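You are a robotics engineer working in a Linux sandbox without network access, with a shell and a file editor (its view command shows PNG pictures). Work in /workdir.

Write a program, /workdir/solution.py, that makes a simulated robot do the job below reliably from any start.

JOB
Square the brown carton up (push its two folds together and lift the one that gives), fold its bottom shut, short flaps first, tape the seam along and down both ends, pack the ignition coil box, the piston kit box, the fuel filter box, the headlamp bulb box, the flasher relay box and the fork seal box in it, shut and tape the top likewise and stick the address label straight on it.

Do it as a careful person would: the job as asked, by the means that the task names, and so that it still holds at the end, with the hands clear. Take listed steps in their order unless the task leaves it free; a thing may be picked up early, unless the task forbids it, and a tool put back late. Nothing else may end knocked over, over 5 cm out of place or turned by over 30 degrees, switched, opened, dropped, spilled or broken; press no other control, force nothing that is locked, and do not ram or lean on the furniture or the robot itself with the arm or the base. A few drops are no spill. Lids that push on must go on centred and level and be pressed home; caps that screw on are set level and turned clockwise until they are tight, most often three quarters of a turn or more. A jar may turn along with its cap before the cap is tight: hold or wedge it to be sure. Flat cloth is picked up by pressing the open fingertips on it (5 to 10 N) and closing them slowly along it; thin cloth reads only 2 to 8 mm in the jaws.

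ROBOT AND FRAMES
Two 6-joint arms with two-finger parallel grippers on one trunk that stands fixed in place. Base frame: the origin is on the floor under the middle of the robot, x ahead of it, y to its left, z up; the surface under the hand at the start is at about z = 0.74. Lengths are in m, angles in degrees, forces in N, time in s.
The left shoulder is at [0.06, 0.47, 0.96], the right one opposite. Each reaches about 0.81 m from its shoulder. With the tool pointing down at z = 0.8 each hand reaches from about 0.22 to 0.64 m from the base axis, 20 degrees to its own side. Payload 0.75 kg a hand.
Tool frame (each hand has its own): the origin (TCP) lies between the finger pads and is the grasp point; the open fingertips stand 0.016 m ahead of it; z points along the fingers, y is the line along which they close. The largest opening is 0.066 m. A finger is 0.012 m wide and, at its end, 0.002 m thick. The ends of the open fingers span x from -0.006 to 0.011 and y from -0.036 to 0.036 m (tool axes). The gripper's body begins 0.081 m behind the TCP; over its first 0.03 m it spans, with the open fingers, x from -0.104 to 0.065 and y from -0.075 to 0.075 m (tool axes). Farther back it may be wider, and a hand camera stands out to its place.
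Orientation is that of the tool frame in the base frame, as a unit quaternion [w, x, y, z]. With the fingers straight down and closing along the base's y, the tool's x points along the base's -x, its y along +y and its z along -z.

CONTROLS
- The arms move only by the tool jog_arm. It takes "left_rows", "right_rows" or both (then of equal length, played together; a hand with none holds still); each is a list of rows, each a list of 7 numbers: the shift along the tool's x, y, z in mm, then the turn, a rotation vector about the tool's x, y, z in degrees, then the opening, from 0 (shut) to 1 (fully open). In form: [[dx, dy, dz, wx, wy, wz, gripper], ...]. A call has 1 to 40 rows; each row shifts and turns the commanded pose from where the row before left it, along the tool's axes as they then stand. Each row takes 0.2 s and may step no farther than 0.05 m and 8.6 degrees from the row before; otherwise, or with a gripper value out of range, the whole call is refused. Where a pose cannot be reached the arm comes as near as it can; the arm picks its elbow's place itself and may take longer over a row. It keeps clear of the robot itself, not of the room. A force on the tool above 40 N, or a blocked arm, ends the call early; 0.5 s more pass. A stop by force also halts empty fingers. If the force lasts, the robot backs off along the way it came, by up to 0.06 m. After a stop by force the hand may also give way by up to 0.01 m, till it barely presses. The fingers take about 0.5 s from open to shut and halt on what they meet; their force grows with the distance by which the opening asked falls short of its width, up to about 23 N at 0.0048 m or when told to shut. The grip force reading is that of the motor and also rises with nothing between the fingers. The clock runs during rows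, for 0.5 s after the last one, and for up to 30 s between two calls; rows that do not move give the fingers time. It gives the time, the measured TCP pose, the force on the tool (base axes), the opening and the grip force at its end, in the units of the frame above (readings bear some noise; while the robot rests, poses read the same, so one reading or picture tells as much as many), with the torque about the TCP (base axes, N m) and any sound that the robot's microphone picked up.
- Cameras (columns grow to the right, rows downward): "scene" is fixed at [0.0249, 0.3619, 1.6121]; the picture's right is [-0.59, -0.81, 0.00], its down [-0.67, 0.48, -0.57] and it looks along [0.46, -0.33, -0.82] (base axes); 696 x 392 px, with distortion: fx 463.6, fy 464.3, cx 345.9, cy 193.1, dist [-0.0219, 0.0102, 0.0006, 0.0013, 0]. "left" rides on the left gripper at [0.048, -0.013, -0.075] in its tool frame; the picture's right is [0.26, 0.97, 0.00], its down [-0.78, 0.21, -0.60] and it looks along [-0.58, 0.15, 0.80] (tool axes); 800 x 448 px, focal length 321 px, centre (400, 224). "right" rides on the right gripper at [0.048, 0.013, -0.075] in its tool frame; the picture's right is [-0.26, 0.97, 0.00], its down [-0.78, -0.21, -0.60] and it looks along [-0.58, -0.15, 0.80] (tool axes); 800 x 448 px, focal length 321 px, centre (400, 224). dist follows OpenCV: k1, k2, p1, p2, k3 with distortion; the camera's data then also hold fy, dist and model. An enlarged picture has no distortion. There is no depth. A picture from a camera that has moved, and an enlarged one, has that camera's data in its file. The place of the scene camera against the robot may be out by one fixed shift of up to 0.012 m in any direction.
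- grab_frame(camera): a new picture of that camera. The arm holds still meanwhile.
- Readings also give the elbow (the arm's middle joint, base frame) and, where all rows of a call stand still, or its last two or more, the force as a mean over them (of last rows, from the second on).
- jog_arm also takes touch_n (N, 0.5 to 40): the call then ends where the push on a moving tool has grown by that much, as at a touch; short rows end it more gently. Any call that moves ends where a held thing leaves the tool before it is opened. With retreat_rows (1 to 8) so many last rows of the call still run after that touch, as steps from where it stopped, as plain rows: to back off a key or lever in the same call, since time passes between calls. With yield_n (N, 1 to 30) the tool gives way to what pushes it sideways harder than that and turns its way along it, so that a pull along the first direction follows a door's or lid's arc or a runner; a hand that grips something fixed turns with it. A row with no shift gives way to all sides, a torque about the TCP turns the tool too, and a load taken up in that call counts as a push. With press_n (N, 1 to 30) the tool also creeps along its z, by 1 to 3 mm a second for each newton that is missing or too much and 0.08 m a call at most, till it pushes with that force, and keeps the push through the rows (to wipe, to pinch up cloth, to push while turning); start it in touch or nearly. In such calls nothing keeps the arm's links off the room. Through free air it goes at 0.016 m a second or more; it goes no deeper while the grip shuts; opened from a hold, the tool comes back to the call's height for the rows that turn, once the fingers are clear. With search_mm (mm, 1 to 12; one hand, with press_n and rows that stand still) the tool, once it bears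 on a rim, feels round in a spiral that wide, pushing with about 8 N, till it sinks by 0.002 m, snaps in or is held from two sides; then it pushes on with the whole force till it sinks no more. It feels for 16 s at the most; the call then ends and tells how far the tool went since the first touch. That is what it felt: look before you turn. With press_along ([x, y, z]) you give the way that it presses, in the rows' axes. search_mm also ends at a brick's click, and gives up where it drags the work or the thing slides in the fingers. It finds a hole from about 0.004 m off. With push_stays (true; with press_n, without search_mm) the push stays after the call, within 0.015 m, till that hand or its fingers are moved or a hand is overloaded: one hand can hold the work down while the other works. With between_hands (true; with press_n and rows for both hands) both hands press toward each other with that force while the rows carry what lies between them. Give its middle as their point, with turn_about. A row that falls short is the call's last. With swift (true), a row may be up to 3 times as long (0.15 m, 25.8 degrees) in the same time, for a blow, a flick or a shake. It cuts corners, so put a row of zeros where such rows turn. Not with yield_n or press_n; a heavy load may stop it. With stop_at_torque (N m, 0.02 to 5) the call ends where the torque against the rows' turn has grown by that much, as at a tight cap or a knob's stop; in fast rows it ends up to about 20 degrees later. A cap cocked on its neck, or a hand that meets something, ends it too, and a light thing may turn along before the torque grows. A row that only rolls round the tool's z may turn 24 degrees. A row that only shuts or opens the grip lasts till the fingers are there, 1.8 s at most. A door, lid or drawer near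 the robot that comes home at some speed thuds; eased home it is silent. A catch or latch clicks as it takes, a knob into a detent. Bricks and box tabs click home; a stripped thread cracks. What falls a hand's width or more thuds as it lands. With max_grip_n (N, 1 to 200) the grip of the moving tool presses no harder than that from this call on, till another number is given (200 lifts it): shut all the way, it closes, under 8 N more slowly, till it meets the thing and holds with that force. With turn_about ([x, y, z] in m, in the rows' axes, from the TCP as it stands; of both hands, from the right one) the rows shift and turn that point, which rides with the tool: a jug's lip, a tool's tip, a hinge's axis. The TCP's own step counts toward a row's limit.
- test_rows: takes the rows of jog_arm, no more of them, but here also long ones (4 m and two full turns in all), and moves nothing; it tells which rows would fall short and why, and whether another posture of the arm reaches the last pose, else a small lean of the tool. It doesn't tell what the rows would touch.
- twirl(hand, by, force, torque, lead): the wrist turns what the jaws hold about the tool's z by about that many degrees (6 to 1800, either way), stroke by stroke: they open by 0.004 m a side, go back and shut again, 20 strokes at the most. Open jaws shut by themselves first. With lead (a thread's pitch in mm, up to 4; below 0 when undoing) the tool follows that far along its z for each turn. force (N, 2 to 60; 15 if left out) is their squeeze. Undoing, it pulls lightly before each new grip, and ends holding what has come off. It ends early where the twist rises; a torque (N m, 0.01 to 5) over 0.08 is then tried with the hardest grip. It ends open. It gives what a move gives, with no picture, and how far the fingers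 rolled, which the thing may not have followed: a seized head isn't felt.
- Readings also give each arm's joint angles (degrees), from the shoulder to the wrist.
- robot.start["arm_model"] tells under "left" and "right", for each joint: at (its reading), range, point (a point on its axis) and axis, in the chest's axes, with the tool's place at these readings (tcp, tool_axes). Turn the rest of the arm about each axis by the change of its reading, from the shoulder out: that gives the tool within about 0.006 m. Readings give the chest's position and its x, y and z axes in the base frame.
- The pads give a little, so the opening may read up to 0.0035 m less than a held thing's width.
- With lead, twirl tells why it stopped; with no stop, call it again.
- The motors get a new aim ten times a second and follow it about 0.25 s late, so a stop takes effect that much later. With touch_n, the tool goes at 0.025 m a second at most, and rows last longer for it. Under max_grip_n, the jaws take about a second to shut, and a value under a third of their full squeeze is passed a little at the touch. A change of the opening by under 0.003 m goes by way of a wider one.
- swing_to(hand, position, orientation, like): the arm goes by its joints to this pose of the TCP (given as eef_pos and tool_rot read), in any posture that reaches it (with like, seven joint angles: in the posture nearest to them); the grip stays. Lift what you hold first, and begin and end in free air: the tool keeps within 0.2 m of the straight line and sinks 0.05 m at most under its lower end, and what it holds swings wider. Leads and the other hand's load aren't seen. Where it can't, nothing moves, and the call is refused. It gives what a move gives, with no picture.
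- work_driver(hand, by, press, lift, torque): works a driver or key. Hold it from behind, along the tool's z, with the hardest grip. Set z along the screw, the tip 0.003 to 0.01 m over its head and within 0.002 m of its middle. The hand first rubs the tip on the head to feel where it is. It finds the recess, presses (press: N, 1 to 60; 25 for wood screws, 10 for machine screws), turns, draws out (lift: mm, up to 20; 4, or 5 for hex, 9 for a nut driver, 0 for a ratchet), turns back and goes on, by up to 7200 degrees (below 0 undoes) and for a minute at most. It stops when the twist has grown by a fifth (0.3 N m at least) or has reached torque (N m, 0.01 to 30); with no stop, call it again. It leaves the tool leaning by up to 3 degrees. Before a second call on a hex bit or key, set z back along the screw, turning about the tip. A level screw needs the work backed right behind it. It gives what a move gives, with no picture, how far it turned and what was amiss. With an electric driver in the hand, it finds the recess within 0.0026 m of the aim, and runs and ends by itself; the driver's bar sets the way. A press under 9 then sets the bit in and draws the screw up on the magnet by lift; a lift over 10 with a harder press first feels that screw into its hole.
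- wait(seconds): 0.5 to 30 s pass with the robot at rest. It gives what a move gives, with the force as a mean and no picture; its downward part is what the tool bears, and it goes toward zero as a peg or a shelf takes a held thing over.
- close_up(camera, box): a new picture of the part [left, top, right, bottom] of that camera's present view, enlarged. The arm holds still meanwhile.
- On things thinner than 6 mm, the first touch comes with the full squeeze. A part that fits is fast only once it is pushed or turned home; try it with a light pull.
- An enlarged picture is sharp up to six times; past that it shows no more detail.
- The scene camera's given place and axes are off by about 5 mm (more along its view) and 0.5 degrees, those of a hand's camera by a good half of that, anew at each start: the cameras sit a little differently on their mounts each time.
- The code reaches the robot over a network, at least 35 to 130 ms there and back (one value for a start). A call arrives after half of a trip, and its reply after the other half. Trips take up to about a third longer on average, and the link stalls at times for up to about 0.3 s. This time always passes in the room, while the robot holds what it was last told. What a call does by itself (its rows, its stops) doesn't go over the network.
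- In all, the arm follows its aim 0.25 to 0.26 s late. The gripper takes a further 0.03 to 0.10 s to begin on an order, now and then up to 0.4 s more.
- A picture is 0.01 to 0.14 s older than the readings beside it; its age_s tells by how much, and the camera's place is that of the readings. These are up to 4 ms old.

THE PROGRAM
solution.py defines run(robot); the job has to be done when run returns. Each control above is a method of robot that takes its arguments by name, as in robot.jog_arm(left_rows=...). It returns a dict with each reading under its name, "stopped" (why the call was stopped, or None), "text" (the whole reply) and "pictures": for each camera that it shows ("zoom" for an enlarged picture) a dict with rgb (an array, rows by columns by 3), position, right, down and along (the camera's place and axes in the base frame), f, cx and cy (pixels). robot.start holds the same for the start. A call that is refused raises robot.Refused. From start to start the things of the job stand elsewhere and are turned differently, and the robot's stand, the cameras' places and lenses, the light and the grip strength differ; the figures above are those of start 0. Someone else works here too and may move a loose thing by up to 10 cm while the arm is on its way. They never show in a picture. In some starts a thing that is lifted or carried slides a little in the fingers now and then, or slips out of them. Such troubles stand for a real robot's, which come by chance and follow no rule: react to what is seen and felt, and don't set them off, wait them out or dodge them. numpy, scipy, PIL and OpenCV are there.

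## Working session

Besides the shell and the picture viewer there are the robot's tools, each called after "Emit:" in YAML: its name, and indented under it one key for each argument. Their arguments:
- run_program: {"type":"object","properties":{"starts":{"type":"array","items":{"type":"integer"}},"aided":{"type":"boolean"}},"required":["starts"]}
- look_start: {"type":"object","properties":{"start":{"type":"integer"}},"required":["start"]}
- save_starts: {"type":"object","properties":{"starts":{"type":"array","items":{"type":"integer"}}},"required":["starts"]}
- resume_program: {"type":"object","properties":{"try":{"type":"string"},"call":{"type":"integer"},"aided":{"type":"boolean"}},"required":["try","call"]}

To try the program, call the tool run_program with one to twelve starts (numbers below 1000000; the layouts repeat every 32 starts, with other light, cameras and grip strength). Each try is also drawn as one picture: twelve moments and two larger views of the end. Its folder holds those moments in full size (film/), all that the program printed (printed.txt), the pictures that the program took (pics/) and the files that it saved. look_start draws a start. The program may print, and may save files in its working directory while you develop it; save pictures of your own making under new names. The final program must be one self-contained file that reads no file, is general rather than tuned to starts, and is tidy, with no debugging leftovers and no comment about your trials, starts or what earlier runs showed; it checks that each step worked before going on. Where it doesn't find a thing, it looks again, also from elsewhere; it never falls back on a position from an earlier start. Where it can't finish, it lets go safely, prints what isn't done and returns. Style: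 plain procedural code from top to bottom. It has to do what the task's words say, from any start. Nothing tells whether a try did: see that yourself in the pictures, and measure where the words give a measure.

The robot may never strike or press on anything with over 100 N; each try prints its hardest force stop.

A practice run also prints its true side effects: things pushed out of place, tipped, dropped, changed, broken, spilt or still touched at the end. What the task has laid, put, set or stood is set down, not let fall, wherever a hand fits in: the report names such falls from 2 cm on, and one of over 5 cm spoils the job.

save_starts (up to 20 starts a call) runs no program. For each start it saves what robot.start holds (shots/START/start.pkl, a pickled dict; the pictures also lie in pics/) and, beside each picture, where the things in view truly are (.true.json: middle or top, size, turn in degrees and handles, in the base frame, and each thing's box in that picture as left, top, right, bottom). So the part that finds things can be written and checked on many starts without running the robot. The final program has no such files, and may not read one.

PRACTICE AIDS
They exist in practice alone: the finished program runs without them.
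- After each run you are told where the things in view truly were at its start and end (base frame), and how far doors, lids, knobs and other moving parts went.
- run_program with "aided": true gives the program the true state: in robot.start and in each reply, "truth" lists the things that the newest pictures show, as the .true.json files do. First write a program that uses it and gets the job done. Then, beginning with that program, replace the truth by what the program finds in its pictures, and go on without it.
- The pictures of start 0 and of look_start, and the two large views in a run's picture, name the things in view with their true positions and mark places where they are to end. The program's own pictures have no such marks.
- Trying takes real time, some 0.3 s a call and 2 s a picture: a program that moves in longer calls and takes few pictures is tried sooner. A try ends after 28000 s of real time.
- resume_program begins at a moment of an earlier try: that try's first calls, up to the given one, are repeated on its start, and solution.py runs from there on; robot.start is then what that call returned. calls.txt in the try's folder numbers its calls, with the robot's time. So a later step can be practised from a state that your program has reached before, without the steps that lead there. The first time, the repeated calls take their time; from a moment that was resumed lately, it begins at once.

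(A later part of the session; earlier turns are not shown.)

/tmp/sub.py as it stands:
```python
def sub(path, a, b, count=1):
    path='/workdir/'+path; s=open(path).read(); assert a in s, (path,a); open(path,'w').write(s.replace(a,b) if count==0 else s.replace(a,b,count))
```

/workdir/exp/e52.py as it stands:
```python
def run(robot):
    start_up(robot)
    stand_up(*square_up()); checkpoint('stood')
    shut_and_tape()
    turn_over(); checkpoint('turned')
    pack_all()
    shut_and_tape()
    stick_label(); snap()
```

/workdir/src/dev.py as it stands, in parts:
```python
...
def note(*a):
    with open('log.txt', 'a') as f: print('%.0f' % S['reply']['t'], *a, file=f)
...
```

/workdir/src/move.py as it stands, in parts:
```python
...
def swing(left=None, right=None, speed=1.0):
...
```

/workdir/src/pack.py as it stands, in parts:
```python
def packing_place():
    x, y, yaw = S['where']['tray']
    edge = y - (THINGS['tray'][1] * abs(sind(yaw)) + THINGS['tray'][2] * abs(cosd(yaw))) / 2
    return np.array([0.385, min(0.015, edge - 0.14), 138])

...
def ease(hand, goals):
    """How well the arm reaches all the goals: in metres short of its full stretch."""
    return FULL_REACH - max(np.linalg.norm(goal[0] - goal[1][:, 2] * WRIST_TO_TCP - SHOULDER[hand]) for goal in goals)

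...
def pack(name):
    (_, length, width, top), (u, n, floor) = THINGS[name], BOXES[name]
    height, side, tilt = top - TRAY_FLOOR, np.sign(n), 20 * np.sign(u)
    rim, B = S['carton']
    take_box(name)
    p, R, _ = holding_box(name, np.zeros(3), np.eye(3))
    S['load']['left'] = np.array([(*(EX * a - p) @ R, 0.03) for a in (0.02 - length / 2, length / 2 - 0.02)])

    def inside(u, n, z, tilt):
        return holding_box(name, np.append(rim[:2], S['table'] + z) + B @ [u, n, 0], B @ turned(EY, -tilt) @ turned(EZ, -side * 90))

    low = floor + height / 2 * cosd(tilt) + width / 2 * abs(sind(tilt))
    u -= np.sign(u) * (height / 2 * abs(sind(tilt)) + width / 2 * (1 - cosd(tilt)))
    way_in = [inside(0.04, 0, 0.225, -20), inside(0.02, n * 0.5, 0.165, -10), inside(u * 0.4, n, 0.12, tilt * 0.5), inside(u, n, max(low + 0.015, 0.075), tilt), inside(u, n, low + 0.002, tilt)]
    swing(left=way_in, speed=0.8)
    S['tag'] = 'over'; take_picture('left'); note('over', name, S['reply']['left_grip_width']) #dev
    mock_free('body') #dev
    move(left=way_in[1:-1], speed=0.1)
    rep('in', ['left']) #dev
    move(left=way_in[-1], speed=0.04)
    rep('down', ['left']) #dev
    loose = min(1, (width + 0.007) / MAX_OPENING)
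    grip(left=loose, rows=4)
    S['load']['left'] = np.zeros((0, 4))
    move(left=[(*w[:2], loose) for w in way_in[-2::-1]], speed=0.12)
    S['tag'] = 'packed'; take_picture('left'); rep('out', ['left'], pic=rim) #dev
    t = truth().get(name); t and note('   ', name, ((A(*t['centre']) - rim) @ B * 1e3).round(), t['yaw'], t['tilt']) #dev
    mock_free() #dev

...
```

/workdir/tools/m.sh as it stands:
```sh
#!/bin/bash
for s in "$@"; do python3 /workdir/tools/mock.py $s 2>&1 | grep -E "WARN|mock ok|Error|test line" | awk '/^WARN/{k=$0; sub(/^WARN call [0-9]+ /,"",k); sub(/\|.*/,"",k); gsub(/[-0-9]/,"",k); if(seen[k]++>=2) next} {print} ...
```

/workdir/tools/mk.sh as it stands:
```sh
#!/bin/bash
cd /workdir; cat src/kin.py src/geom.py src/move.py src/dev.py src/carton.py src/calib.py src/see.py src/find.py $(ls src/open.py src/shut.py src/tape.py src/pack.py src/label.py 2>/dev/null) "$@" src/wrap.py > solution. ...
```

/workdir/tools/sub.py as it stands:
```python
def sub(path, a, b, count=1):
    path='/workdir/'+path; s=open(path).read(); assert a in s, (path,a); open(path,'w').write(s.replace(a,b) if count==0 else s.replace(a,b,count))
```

```bash
cd /workdir && time (for s in 0 1 5 6 7 8 9 10 11 12 13 14 15 17 18 19; do echo "== $s"; tools/m.sh $s 2>&1 | grep 'Error\|stretch\|limit\|reach\|hands\|elbow\|mock ok' | cut -c1-260; done)
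```

```text
== 0
mock ok, t=1119
== 1
mock ok, t=1138
== 5
mock ok, t=1134
== 6
mock ok, t=1142
== 7
mock ok, t=1137
== 8
mock ok, t=1136
== 9
mock ok, t=1143
== 10
WARN call 395 {'elbow': -5} | take_label move(right=way[1], speed=0.08)
WARN call 396 {'elbow': -6} | take_label settle('right')
mock ok, t=1142
== 11
mock ok, t=1139
== 12
Error Trouble('left hand cannot reach [0.387 0.035 0.881] [[-0.66, -0.62, -0.42], [-0.73, 0.66, 0.17], [0.17, 0.42, -0.89]] None') [('pack', 'move(left=way_in[1:-1], speed=0.1)'), ('joint_path', "raise Trouble('%s hand cannot reach %s %s %s' % (hand, np.round(
== 13
WARN call 1 {'right stretch': -3} | park swing(**{hand: (np.array([0.27, 0.36 * np.sign(SHOULDER[hand][1]), 1.0
mock ok, t=1134
== 14
mock ok, t=1139
== 15
mock ok, t=1136
== 17
mock ok, t=1152
== 18
WARN call 395 {'elbow': -10} | take_label move(right=way[1], speed=0.08)
WARN call 396 {'elbow': -10} | take_label settle('right')
mock ok, t=1136
== 19
mock ok, t=1135
real	2m35.625s
user	2m33.883s
sys	0m5.263s
```

```bash
cd /workdir && python3 - <<'E'
exec(open('tools/sub.py').read())
sub('src/pack.py',"inside(u * 0.4, n, 0.12, tilt * 0.5)","inside(u * 0.55 + 0.01, n, 0.12, tilt * 0.5)")
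sub('src/pack.py',"    swing(left=way_in, speed=0.8)\n","    note('ease', name, [round(ease('left', [w]) * 1e3) for w in way_in]) #dev\n    swing(left=way_in, speed=0.8)\n")
sub('src/pack.py',"[0.385, min(0.015, edge - 0.14), 138]","[0.38, min(0.025, edge - 0.14), 134]")
E
tools/mk.sh exp/e52.py; for s in 12 3; do rm -f /tmp/mock/log.txt; tools/m.sh $s 2>&1 | grep -v 'q5\|test line\|body.: 0\|fold_\|hold_ag' | cut -c1-200; grep ease /tmp/mock/log.txt; done
```

```text
WARN call 213 {'left left': -5} | pack move(left=way_in[-1], speed=0.04)
WARN call 214 {'left left': -5} | pack grip(left=loose, rows=4)
WARN call 225 {'left right': -7} | pack move(left=way_in[-1], speed=0.04)
WARN call 226 {'left right': -7} | pack grip(left=loose, rows=4)
WARN call 249 {'left left': -1, 'left right': -5} | pack move(left=way_in[-1], speed=0.04)
WARN call 250 {'left left': -1, 'left right': -5} | pack grip(left=loose, rows=4)
WARN call 367 {'left jump': -2} | tape_seam move(left=[shifted(across, EZ * 0.02), shifted(aside, EZ * 0.02), shif
mock ok, t=1158
324 released l e[-2 -1 17] F[2 -4 -14] w20 r e[0 1 7] F[1 1 -8] w46 ([0.463, -0.002, 0.742], -100.0, 0) 
352 released l e[0 -1 14] F[4 -7 -14] w66 r e[3 2 27] F[5 5 -22] w20 ([0.463, -0.002, 0.742], -100.0, 0) 
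597 ease piston kit box [74, 49, 25, 29, 31]
633 ease fuel filter box [110, 76, 43, 47, 49]
671 ease flasher relay box [74, 49, 20, 11, 12]
711 ease headlamp bulb box [110, 76, 40, 30, 32]
757 ease ignition coil box [110, 76, 41, 38, 41]
796 ease fork seal box [111, 77, 43, 38, 40]
870 released l e[0 -3 17] F[2 -5 -16] w20 r e[2 2 24] F[2 1 -24] w46 ([0.463, -0.002, 0.742], -100.0, 0) 
899 released l e[1 -3 14] F[4 -7 -15] w66 r e[6 4 27] F[5 5 -23] w20 ([0.463, -0.002, 0.742], -100.0, 0) 
WARN call 212 {'left left': -5} | pack move(left=way_in[-1], speed=0.04)
WARN call 213 {'left left': -5} | pack grip(left=loose, rows=4)
WARN call 225 {'left right': -7} | pack move(left=way_in[-1], speed=0.04)
WARN call 226 {'left right': -7} | pack grip(left=loose, rows=4)
WARN call 249 {'left left': 0, 'left right': -6} | pack move(left=way_in[-1], speed=0.04)
WARN call 250 {'left left': 0, 'left right': -6} | pack grip(left=loose, rows=4)
WARN call 366 {'left jump': -2} | tape_seam move(left=[shifted(across, EZ * 0.02), shifted(aside, EZ * 0.02), shif
mock ok, t=1132
316 released l e[-2 -1 17] F[2 -4 -14] w20 r e[0 1 7] F[1 1 -8] w46 ([0.426, 0.034, 0.742], -91.0, 0) 
345 released l e[0 -1 14] F[4 -7 -14] w66 r e[3 2 27] F[5 5 -22] w20 ([0.426, 0.034, 0.742], -91.0, 0) 
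589 ease piston kit box [93, 68, 43, 49, 50]
630 ease fuel filter box [125, 92, 60, 63, 65]
666 ease flasher relay box [93, 68, 39, 30, 32]
702 ease headlamp bulb box [125, 92, 56, 47, 48]
739 ease ignition coil box [125, 92, 57, 54, 57]
773 ease fork seal box [125, 93, 59, 55, 56]
843 released l e[0 -3 17] F[2 -5 -16] w20 r e[2 2 24] F[2 1 -24] w46 ([0.426, 0.034, 0.742], -91.0, 0) 
873 released l e[1 -3 14] F[4 -7 -15] w66 r e[6 4 27] F[5 5 -23] w20 ([0.426, 0.034, 0.742], -91.0, 0) 
```

Emit:
run_program:
  starts: [0,1,3,5,12,17]
  aided: true

```text
start 0: the program ran to its end; ended at 598 s after 350 calls; force stops 0; side effects: none; picture: runs/078_start0/film.png
truly, at the start (base frame, m): brown carton middle [0.494, 0.052, 0.742], turned -93.0 degrees; ignition coil box middle [0.557, 0.345, 0.764], turned -90.0 degrees; brown carton inside top [0.45, 0.055, 0.818], turned -93.0 degrees; piston kit box middle [0.37, 0.365, 0.765], turned -88.0 degrees; fuel filter box middle [0.462, 0.358, 0.762], turned -95.0 degrees; headlamp bulb box middle [0.458, 0.248, 0.763], turned -89.0 degrees; flasher relay box middle [0.552, 0.235, 0.763], turned -96.0 degrees; fork seal box middle [0.366, 0.259, 0.756], turned -94.0 degrees; address label middle [0.454, -0.464, 0.815], turned -107.0 degrees; brown carton back bottom flap middle [0.396, -0.092, 0.751], turned to 0.0 degrees (shut 90.0, open 0.0); order tray middle [0.46, 0.303, 0.746], turned -92.0 degrees; brown carton front bottom flap middle [0.405, 0.057, 0.742], turned to 0.0 degrees (shut 90.0, open 0.0); brown carton left bottom flap middle [0.411, 0.092, 0.748], turned to 0.0 degrees (shut 90.0, open 0.0); new pad pin middle [0.537, 0.508, 0.766], turned 35.0 degrees; brown carton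 back wall middle [0.485, -0.098, 0.751], turned to 178.0 degrees (shut 90.0, open 0.0); brown carton left wall middle [0.496, 0.087, 0.748], turned to 2.0 degrees (shut 90.0, open 0.0)
truly, at the end (base frame, m): brown carton middle [0.433, 0.085, 0.792], turned -46.0 degrees; ignition coil box middle [0.557, 0.345, 0.764], turned -90.0 degrees; brown carton inside top [0.378, 0.031, 0.748], turned -46.0 degrees; piston kit box middle [0.37, 0.365, 0.765], turned -88.0 degrees; fuel filter box middle [0.462, 0.358, 0.762], turned -95.0 degrees; headlamp bulb box middle [0.458, 0.252, 0.763], turned -90.0 degrees; flasher relay box middle [0.552, 0.239, 0.763], turned -94.0 degrees; fork seal box middle [0.366, 0.259, 0.756], turned -94.0 degrees; address label middle [0.454, -0.464, 0.815], turned -107.0 degrees; brown carton left top flap middle [0.302, 0.109, 0.878], turned to 0.4 degrees (shut 90.0, open 0.0); brown carton front top flap middle [0.433, 0.085, 0.881], turned to 0.8 degrees (shut 90.0, open 0.0); brown carton back top flap middle [0.327, -0.026, 0.882], turned to -0.1 degrees (shut 90.0, open 0.0); brown carton left wall middle [0.302, 0.109, 0.793], turned to 87.9 degrees (shut 90.0, open 0.0); brown carton right top flap middle [0.459, -0.05, 0.878], turned to -0.0 degrees (shut 90.0, open 0.0); brown carton back wall middle [0.327, -0.026, 0.793], turned to 92.1 degrees (shut 90.0, open 0.0); brown carton left bottom flap middle [0.329, 0.083, 0.746], turned to 89.9 degrees (shut 90.0, open 0.0)
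truly, parts that move: brown carton back bottom flap turns from 90 (shut) to 0 (open) degrees: 0 at the start, -1.7 to 90.3 on the way, 89.8 at the end; brown carton front bottom flap turns from 90 (shut) to 0 (open) degrees: 0 at the start, -0.2 to 90.3 on the way, 90.2 at the end; brown carton left bottom flap turns from 90 (shut) to 0 (open) degrees: 0 at the start, 0 to 135.1 on the way, 89.9 at the end; brown carton back wall turns from 90 (shut) to 0 (open) degrees: 178 at the start, 46 to 178 on the way, 92.1 at the end; brown carton left wall turns from 90 (shut) to 0 (open) degrees: 2 at the start, 2 to 88.9 on the way, 87.9 at the end; brown carton left top flap turns from 90 (shut) to 0 (open) degrees: 0 at the start, 0 to 0.5 on the way, 0.4 at the end; brown carton front top flap turns from 90 (shut) to 0 (open) degrees: 0 at the start, 0 to 1.4 on the way, 0.8 at the end; brown carton back top flap turns from 90 (shut) to 0 (open) degrees: 0 at the start, -0.5 to 0.9 on the way, -0.1 at the end
crashed Trouble('the carton is not found')

start 1: the program ran to its end; ended at 640 s after 398 calls; force stops 0; side effects: none; picture: runs/078_start1/film.png
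truly, at the start (base frame, m): brown carton middle [0.46, 0.05, 0.742], turned -90.0 degrees; ignition coil box middle [0.557, 0.342, 0.764], turned -96.0 degrees; brown carton inside top [0.415, 0.05, 0.818], turned -90.0 degrees; piston kit box middle [0.374, 0.379, 0.765], turned -94.0 degrees; fuel filter box middle [0.464, 0.364, 0.762], turned -101.0 degrees; headlamp bulb box middle [0.45, 0.255, 0.763], turned -95.0 degrees; flasher relay box middle [0.543, 0.232, 0.763], turned -102.0 degrees; fork seal box middle [0.36, 0.274, 0.756], turned -100.0 degrees; address label middle [0.538, -0.474, 0.815], turned -98.0 degrees; order tray middle [0.457, 0.309, 0.746], turned -98.0 degrees; brown carton back bottom flap middle [0.371, -0.1, 0.751], turned to 0.0 degrees (shut 90.0, open 0.0); new pad pin middle [0.537, 0.508, 0.766], turned 35.0 degrees; brown carton front bottom flap middle [0.371, 0.05, 0.742], turned to 0.0 degrees (shut 90.0, open 0.0); brown carton left bottom flap middle [0.375, 0.085, 0.748], turned to 0.0 degrees (shut 90.0, open 0.0); brown carton left wall middle [0.46, 0.085, 0.748], turned to 2.0 degrees (shut 90.0, open 0.0); brown carton back wall middle [0.46, -0.1, 0.751], turned to 178.0 degrees (shut 90.0, open 0.0)
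truly, at the end (base frame, m): brown carton middle [0.435, 0.083, 0.792], turned -46.0 degrees; ignition coil box middle [0.557, 0.344, 0.764], turned -95.0 degrees; brown carton inside top [0.379, 0.029, 0.748], turned -46.0 degrees; piston kit box middle [0.373, 0.38, 0.765], turned -93.0 degrees; fuel filter box middle [0.464, 0.366, 0.762], turned -100.0 degrees; headlamp bulb box middle [0.45, 0.257, 0.763], turned -94.0 degrees; flasher relay box middle [0.543, 0.24, 0.763], turned -98.0 degrees; fork seal box middle [0.36, 0.275, 0.756], turned -99.0 degrees; address label middle [0.538, -0.474, 0.815], turned -98.0 degrees; brown carton left top flap middle [0.304, 0.107, 0.877], turned to 1.1 degrees (shut 90.0, open 0.0); brown carton front top flap middle [0.434, 0.082, 0.881], turned to 1.4 degrees (shut 90.0, open 0.0); brown carton back top flap middle [0.328, -0.028, 0.882], turned to -1.0 degrees (shut 90.0, open 0.0); brown carton left wall middle [0.303, 0.108, 0.793], turned to 87.8 degrees (shut 90.0, open 0.0); brown carton right top flap middle [0.459, -0.053, 0.877], turned to -0.0 degrees (shut 90.0, open 0.0); brown carton back wall middle [0.328, -0.028, 0.793], turned to 92.2 degrees (shut 90.0, open 0.0); brown carton left bottom flap middle [0.331, 0.081, 0.746], turned to 89.9 degrees (shut 90.0, open 0.0)
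truly, parts that move: brown carton back bottom flap turns from 90 (shut) to 0 (open) degrees: 0 at the start, -1.7 to 90.3 on the way, 89.9 at the end; brown carton front bottom flap turns from 90 (shut) to 0 (open) degrees: 0 at the start, -0.5 to 90.5 on the way, 90.2 at the end; brown carton left bottom flap turns from 90 (shut) to 0 (open) degrees: 0 at the start, 0 to 134.8 on the way, 89.9 at the end; brown carton left wall turns from 90 (shut) to 0 (open) degrees: 2 at the start, 2 to 90.9 on the way, 87.8 at the end; brown carton back wall turns from 90 (shut) to 0 (open) degrees: 178 at the start, 45 to 178 on the way, 92.2 at the end; brown carton left top flap turns from 90 (shut) to 0 (open) degrees: 0 at the start, 0 to 1.4 on the way, 1.1 at the end; brown carton back top flap turns from 90 (shut) to 0 (open) degrees: 0 at the start, -1.3 to 0 on the way, -1 at the end; brown carton front top flap turns from 90 (shut) to 0 (open) degrees: 0 at the start, 0 to 2 on the way, 1.4 at the end
crashed Trouble('the carton is not found')

start 3: the program ran to its end; ended at 606 s after 377 calls; force stops 0; side effects: none; picture: runs/078_start3/film.png
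truly, at the start (base frame, m): brown carton middle [0.426, 0.034, 0.742], turned -91.0 degrees; ignition coil box middle [0.537, 0.35, 0.764], turned -94.0 degrees; brown carton inside top [0.382, 0.035, 0.818], turned -91.0 degrees; piston kit box middle [0.353, 0.382, 0.765], turned -92.0 degrees; fuel filter box middle [0.444, 0.37, 0.762], turned -99.0 degrees; headlamp bulb box middle [0.433, 0.26, 0.763], turned -93.0 degrees; flasher relay box middle [0.526, 0.241, 0.763], turned -100.0 degrees; fork seal box middle [0.342, 0.276, 0.756], turned -98.0 degrees; address label middle [0.415, -0.481, 0.815], turned -84.0 degrees; brown carton back bottom flap middle [0.334, -0.113, 0.751], turned to 0.0 degrees (shut 90.0, open 0.0); brown carton right bottom flap middle [0.337, -0.149, 0.744], turned to -0.0 degrees (shut 90.0, open 0.0); brown carton front bottom flap middle [0.338, 0.036, 0.742], turned to 0.0 degrees (shut 90.0, open 0.0); brown carton left bottom flap middle [0.342, 0.071, 0.748], turned to 0.0 degrees (shut 90.0, open 0.0); brown carton back wall middle [0.423, -0.116, 0.751], turned to 178.0 degrees (shut 90.0, open 0.0); order tray middle [0.438, 0.315, 0.746], turned -96.0 degrees; new pad pin middle [0.537, 0.508, 0.766], turned 35.0 degrees
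truly, at the end (base frame, m): brown carton middle [0.433, 0.082, 0.792], turned -47.0 degrees; ignition coil box middle [0.537, 0.35, 0.764], turned -94.0 degrees; piston kit box middle [0.353, 0.382, 0.765], turned -92.0 degrees; fuel filter box middle [0.444, 0.37, 0.762], turned -99.0 degrees; headlamp bulb box middle [0.433, 0.26, 0.763], turned -93.0 degrees; flasher relay box middle [0.526, 0.241, 0.763], turned -100.0 degrees; fork seal box middle [0.342, 0.276, 0.756], turned -98.0 degrees; address label middle [0.415, -0.481, 0.815], turned -84.0 degrees; brown carton back wall middle [0.326, -0.029, 0.793], turned to 92.6 degrees (shut 90.0, open 0.0); brown carton front top flap middle [0.433, 0.081, 0.881], turned to 0.9 degrees (shut 90.0, open 0.0); brown carton back top flap middle [0.326, -0.029, 0.881], turned to -0.7 degrees (shut 90.0, open 0.0); brown carton back bottom flap middle [0.354, -0.002, 0.742], turned to 89.9 degrees (shut 90.0, open 0.0); brown carton front bottom flap middle [0.405, 0.055, 0.742], turned to 90.2 degrees (shut 90.0, open 0.0); brown carton right bottom flap middle [0.429, -0.028, 0.746], turned to 89.9 degrees (shut 90.0, open 0.0); brown carton left wall middle [0.303, 0.108, 0.793], turned to 87.4 degrees (shut 90.0, open 0.0); brown carton right wall middle [0.457, -0.055, 0.793], turned to 87.4 degrees (shut 90.0, open 0.0)
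truly, parts that move: brown carton back bottom flap turns from 90 (shut) to 0 (open) degrees: 0 at the start, -1.7 to 90.3 on the way, 89.9 at the end; brown carton right bottom flap turns from 90 (shut) to 0 (open) degrees: -0 at the start, -0.1 to 130.4 on the way, 89.9 at the end; brown carton front bottom flap turns from 90 (shut) to 0 (open) degrees: 0 at the start, -1.9 to 90.5 on the way, 90.2 at the end; brown carton left bottom flap turns from 90 (shut) to 0 (open) degrees: 0 at the start, -0.1 to 131.6 on the way, 89.9 at the end; brown carton back wall turns from 90 (shut) to 0 (open) degrees: 178 at the start, 45.3 to 178 on the way, 92.6 at the end; brown carton left wall turns from 90 (shut) to 0 (open) degrees: 2 at the start, 2 to 90.3 on the way, 87.4 at the end; brown carton left top flap turns from 90 (shut) to 0 (open) degrees: 0 at the start, 0 to 0 on the way, 0 at the end; brown carton front top flap turns from 90 (shut) to 0 (open) degrees: 0 at the start, 0 to 4 on the way, 0.9 at the end
crashed Trouble("right hand out of reach, approached as far as the arm can: row 6 (row 6: the arm would meet

start 5: the program ran to its end; ended at 612 s after 384 calls; force stops 0; side effects: none; picture: runs/078_start5/film.png
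truly, at the start (base frame, m): brown carton middle [0.41, 0.05, 0.742], turned -90.0 degrees; ignition coil box middle [0.526, 0.341, 0.764], turned -87.0 degrees; brown carton inside top [0.365, 0.05, 0.818], turned -90.0 degrees; piston kit box middle [0.339, 0.352, 0.765], turned -85.0 degrees; fuel filter box middle [0.431, 0.35, 0.762], turned -92.0 degrees; headlamp bulb box middle [0.433, 0.24, 0.763], turned -86.0 degrees; flasher relay box middle [0.528, 0.231, 0.763], turned -93.0 degrees; fork seal box middle [0.34, 0.246, 0.756], turned -91.0 degrees; address label middle [0.455, -0.461, 0.815], turned -93.0 degrees; new pad pin middle [0.487, 0.508, 0.766], turned 35.0 degrees; order tray middle [0.432, 0.295, 0.746], turned -89.0 degrees; new brake pad middle [0.55, 0.485, 0.783], turned -90.0 degrees; pad holder middle [0.525, 0.51, 0.753], turned -90.0 degrees; new brake pad middle [0.55, 0.535, 0.783], turned -90.0 degrees; brown carton back bottom flap middle [0.321, -0.1, 0.751], turned to 0.0 degrees (shut 90.0, open 0.0); brown carton front bottom flap middle [0.321, 0.05, 0.742], turned to 0.0 degrees (shut 90.0, open 0.0)
truly, at the end (base frame, m): brown carton middle [0.434, 0.081, 0.792], turned -46.0 degrees; ignition coil box middle [0.526, 0.346, 0.764], turned -87.0 degrees; brown carton inside top [0.379, 0.028, 0.748], turned -46.0 degrees; piston kit box middle [0.339, 0.356, 0.765], turned -85.0 degrees; fuel filter box middle [0.431, 0.355, 0.762], turned -92.0 degrees; headlamp bulb box middle [0.433, 0.249, 0.763], turned -88.0 degrees; flasher relay box middle [0.528, 0.239, 0.763], turned -92.0 degrees; fork seal box middle [0.341, 0.251, 0.756], turned -91.0 degrees; address label middle [0.455, -0.461, 0.815], turned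 -93.0 degrees; brown carton left top flap middle [0.303, 0.107, 0.877], turned to 0.0 degrees (shut 90.0, open 0.0); brown carton front top flap middle [0.434, 0.081, 0.881], turned to 1.3 degrees (shut 90.0, open 0.0); brown carton back top flap middle [0.327, -0.03, 0.881], turned to -1.4 degrees (shut 90.0, open 0.0); brown carton left wall middle [0.303, 0.106, 0.793], turned to 87.6 degrees (shut 90.0, open 0.0); brown carton right top flap middle [0.459, -0.054, 0.877], turned to -0.0 degrees (shut 90.0, open 0.0); brown carton back wall middle [0.328, -0.029, 0.793], turned to 92.4 degrees (shut 90.0, open 0.0); brown carton left bottom flap middle [0.331, 0.08, 0.746], turned to 89.9 degrees (shut 90.0, open 0.0)
truly, parts that move: brown carton back bottom flap turns from 90 (shut) to 0 (open) degrees: 0 at the start, -1.6 to 90.3 on the way, 89.9 at the end; brown carton front bottom flap turns from 90 (shut) to 0 (open) degrees: 0 at the start, -0.9 to 90.4 on the way, 90.2 at the end; brown carton right bottom flap turns from 90 (shut) to 0 (open) degrees: -0 at the start, -0 to 130.2 on the way, 89.9 at the end; brown carton left wall turns from 90 (shut) to 0 (open) degrees: 2 at the start, 2 to 90.8 on the way, 87.6 at the end; brown carton left bottom flap turns from 90 (shut) to 0 (open) degrees: 0 at the start, 0 to 132.1 on the way, 89.9 at the end; brown carton left top flap turns from 90 (shut) to 0 (open) degrees: 0 at the start, 0 to 0 on the way, 0 at the end; brown carton back wall turns from 90 (shut) to 0 (open) degrees: 178 at the start, 45 to 178 on the way, 92.4 at the end; brown carton front top flap turns from 90 (shut) to 0 (open) degrees: 0 at the start, 0 to 2.1 on the way, 1.3 at the end
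crashed Trouble('the carton is not found')

start 12: the program ran to its end; ended at 633 s after 385 calls; force stops 0; side effects: none; picture: runs/078_start12/film.png
truly, at the start (base frame, m): brown carton middle [0.463, -0.002, 0.742], turned -100.0 degrees; ignition coil box middle [0.57, 0.303, 0.764], turned -88.0 degrees; brown carton inside top [0.419, 0.006, 0.818], turned -100.0 degrees; piston kit box middle [0.383, 0.316, 0.765], turned -86.0 degrees; fuel filter box middle [0.475, 0.313, 0.762], turned -93.0 degrees; headlamp bulb box middle [0.475, 0.203, 0.763], turned -87.0 degrees; flasher relay box middle [0.57, 0.193, 0.763], turned -94.0 degrees; fork seal box middle [0.383, 0.21, 0.756], turned -92.0 degrees; address label middle [0.484, -0.515, 0.815], turned -90.0 degrees; brown carton back bottom flap middle [0.349, -0.134, 0.751], turned to 0.0 degrees (shut 90.0, open 0.0); brown carton back wall middle [0.437, -0.15, 0.751], turned to 178.0 degrees (shut 90.0, open 0.0); brown carton front bottom flap middle [0.376, 0.013, 0.742], turned to 0.0 degrees (shut 90.0, open 0.0); brown carton left bottom flap middle [0.386, 0.047, 0.748], turned to 0.0 degrees (shut 90.0, open 0.0); brown carton left wall middle [0.469, 0.032, 0.748], turned to 2.0 degrees (shut 90.0, open 0.0); brown carton back top flap middle [0.524, -0.165, 0.751], turned to 0.0 degrees (shut 90.0, open 0.0); order tray middle [0.475, 0.258, 0.746], turned -90.0 degrees
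truly, at the end (base frame, m): brown carton middle [0.433, 0.054, 0.792], turned -46.0 degrees; ignition coil box middle [0.57, 0.305, 0.764], turned -88.0 degrees; brown carton inside top [0.378, 0.001, 0.748], turned -46.0 degrees; piston kit box middle [0.383, 0.317, 0.765], turned -86.0 degrees; fuel filter box middle [0.475, 0.315, 0.762], turned -93.0 degrees; headlamp bulb box middle [0.476, 0.209, 0.763], turned -88.0 degrees; flasher relay box middle [0.57, 0.197, 0.763], turned -93.0 degrees; fork seal box middle [0.383, 0.211, 0.756], turned -92.0 degrees; address label middle [0.484, -0.515, 0.815], turned -90.0 degrees; brown carton left top flap middle [0.302, 0.079, 0.877], turned to 1.0 degrees (shut 90.0, open 0.0); brown carton front top flap middle [0.433, 0.054, 0.881], turned to 1.3 degrees (shut 90.0, open 0.0); brown carton back top flap middle [0.326, -0.056, 0.881], turned to -0.4 degrees (shut 90.0, open 0.0); brown carton right top flap middle [0.458, -0.081, 0.877], turned to -0.0 degrees (shut 90.0, open 0.0); brown carton left wall middle [0.302, 0.079, 0.792], turned to 88.1 degrees (shut 90.0, open 0.0); brown carton back wall middle [0.326, -0.056, 0.793], turned to 91.9 degrees (shut 90.0, open 0.0); brown carton left bottom flap middle [0.329, 0.053, 0.746], turned to 89.9 degrees (shut 90.0, open 0.0)
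truly, parts that move: brown carton back bottom flap turns from 90 (shut) to 0 (open) degrees: 0 at the start, -2 to 90.3 on the way, 89.9 at the end; brown carton back wall turns from 90 (shut) to 0 (open) degrees: 178 at the start, 45.5 to 178 on the way, 91.9 at the end; brown carton front bottom flap turns from 90 (shut) to 0 (open) degrees: 0 at the start, -0.3 to 90.5 on the way, 90.2 at the end; brown carton left bottom flap turns from 90 (shut) to 0 (open) degrees: 0 at the start, 0 to 131.8 on the way, 89.9 at the end; brown carton left wall turns from 90 (shut) to 0 (open) degrees: 2 at the start, 2 to 89.7 on the way, 88.1 at the end; brown carton back top flap turns from 90 (shut) to 0 (open) degrees: 0 at the start, -0.7 to 0 on the way, -0.4 at the end; brown carton left top flap turns from 90 (shut) to 0 (open) degrees: 0 at the start, 0 to 1.3 on the way, 1 at the end; brown carton front top flap turns from 90 (shut) to 0 (open) degrees: 0 at the start, 0 to 1.5 on the way, 1.3 at the end
crashed Trouble('the carton is not found')

start 17: the program ran to its end; ended at 697 s after 412 calls; force stops 1, the hardest at 40 N; side effects: none; picture: runs/078_start17/film.png
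truly, at the start (base frame, m): brown carton middle [0.46, 0.05, 0.742], turned -90.0 degrees; ignition coil box middle [0.329, 0.421, 0.764], turned 1.0 degrees; brown carton inside top [0.415, 0.05, 0.818], turned -90.0 degrees; piston kit box middle [0.312, 0.234, 0.765], turned 3.0 degrees; fuel filter box middle [0.317, 0.326, 0.762], turned -4.0 degrees; headlamp bulb box middle [0.427, 0.324, 0.763], turned 2.0 degrees; flasher relay box middle [0.439, 0.419, 0.763], turned -5.0 degrees; fork seal box middle [0.418, 0.232, 0.756], turned -3.0 degrees; address label middle [0.411, -0.466, 0.815], turned -88.0 degrees; order tray middle [0.372, 0.325, 0.746], turned -1.0 degrees; brown carton back bottom flap middle [0.371, -0.1, 0.751], turned to 0.0 degrees (shut 90.0, open 0.0); brown carton front bottom flap middle [0.371, 0.05, 0.742], turned to 0.0 degrees (shut 90.0, open 0.0); new pad pin middle [0.537, 0.508, 0.766], turned 35.0 degrees; brown carton left bottom flap middle [0.375, 0.085, 0.748], turned to 0.0 degrees (shut 90.0, open 0.0); brown carton back wall middle [0.46, -0.1, 0.751], turned to 178.0 degrees (shut 90.0, open 0.0); new brake pad middle [0.6, 0.485, 0.783], turned -90.0 degrees
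truly, at the end (base frame, m): brown carton middle [0.428, 0.081, 0.792], turned -46.0 degrees; ignition coil box middle [0.326, 0.426, 0.764], turned 2.0 degrees; brown carton inside top [0.372, 0.028, 0.748], turned -46.0 degrees; piston kit box middle [0.313, 0.239, 0.765], turned 4.0 degrees; fuel filter box middle [0.316, 0.331, 0.762], turned -3.0 degrees; headlamp bulb box middle [0.426, 0.332, 0.763], turned 3.0 degrees; flasher relay box middle [0.435, 0.426, 0.763], turned -4.0 degrees; fork seal box middle [0.419, 0.24, 0.756], turned -2.0 degrees; address label middle [0.411, -0.466, 0.815], turned -88.0 degrees; brown carton left top flap middle [0.296, 0.108, 0.878], turned to 0.0 degrees (shut 90.0, open 0.0); brown carton front top flap middle [0.428, 0.081, 0.881], turned to 0.7 degrees (shut 90.0, open 0.0); brown carton back top flap middle [0.32, -0.027, 0.882], turned to 0.2 degrees (shut 90.0, open 0.0); brown carton left wall middle [0.296, 0.107, 0.793], turned to 88.6 degrees (shut 90.0, open 0.0); brown carton right top flap middle [0.452, -0.053, 0.878], turned to -0.0 degrees (shut 90.0, open 0.0); brown carton back wall middle [0.319, -0.028, 0.793], turned to 91.4 degrees (shut 90.0, open 0.0); brown carton left bottom flap middle [0.323, 0.08, 0.746], turned to 89.9 degrees (shut 90.0, open 0.0)
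truly, parts that move: brown carton back bottom flap turns from 90 (shut) to 0 (open) degrees: 0 at the start, -1.7 to 90.3 on the way, 89.8 at the end; brown carton front bottom flap turns from 90 (shut) to 0 (open) degrees: 0 at the start, -0.9 to 90.4 on the way, 90.2 at the end; brown carton left bottom flap turns from 90 (shut) to 0 (open) degrees: 0 at the start, 0 to 132.8 on the way, 89.9 at the end; brown carton back wall turns from 90 (shut) to 0 (open) degrees: 178 at the start, 45.2 to 178 on the way, 91.4 at the end; brown carton left wall turns from 90 (shut) to 0 (open) degrees: 2 at the start, 2 to 90.7 on the way, 88.6 at the end; brown carton left top flap turns from 90 (shut) to 0 (open) degrees: 0 at the start, 0 to 0 on the way, 0 at the end; brown carton back top flap turns from 90 (shut) to 0 (open) degrees: 0 at the start, -0.4 to 0.9 on the way, 0.2 at the end; brown carton front top flap turns from 90 (shut) to 0 (open) degrees: 0 at the start, 0 to 1.6 on the way, 0.7 at the end
crashed Trouble('the carton is not found')
```

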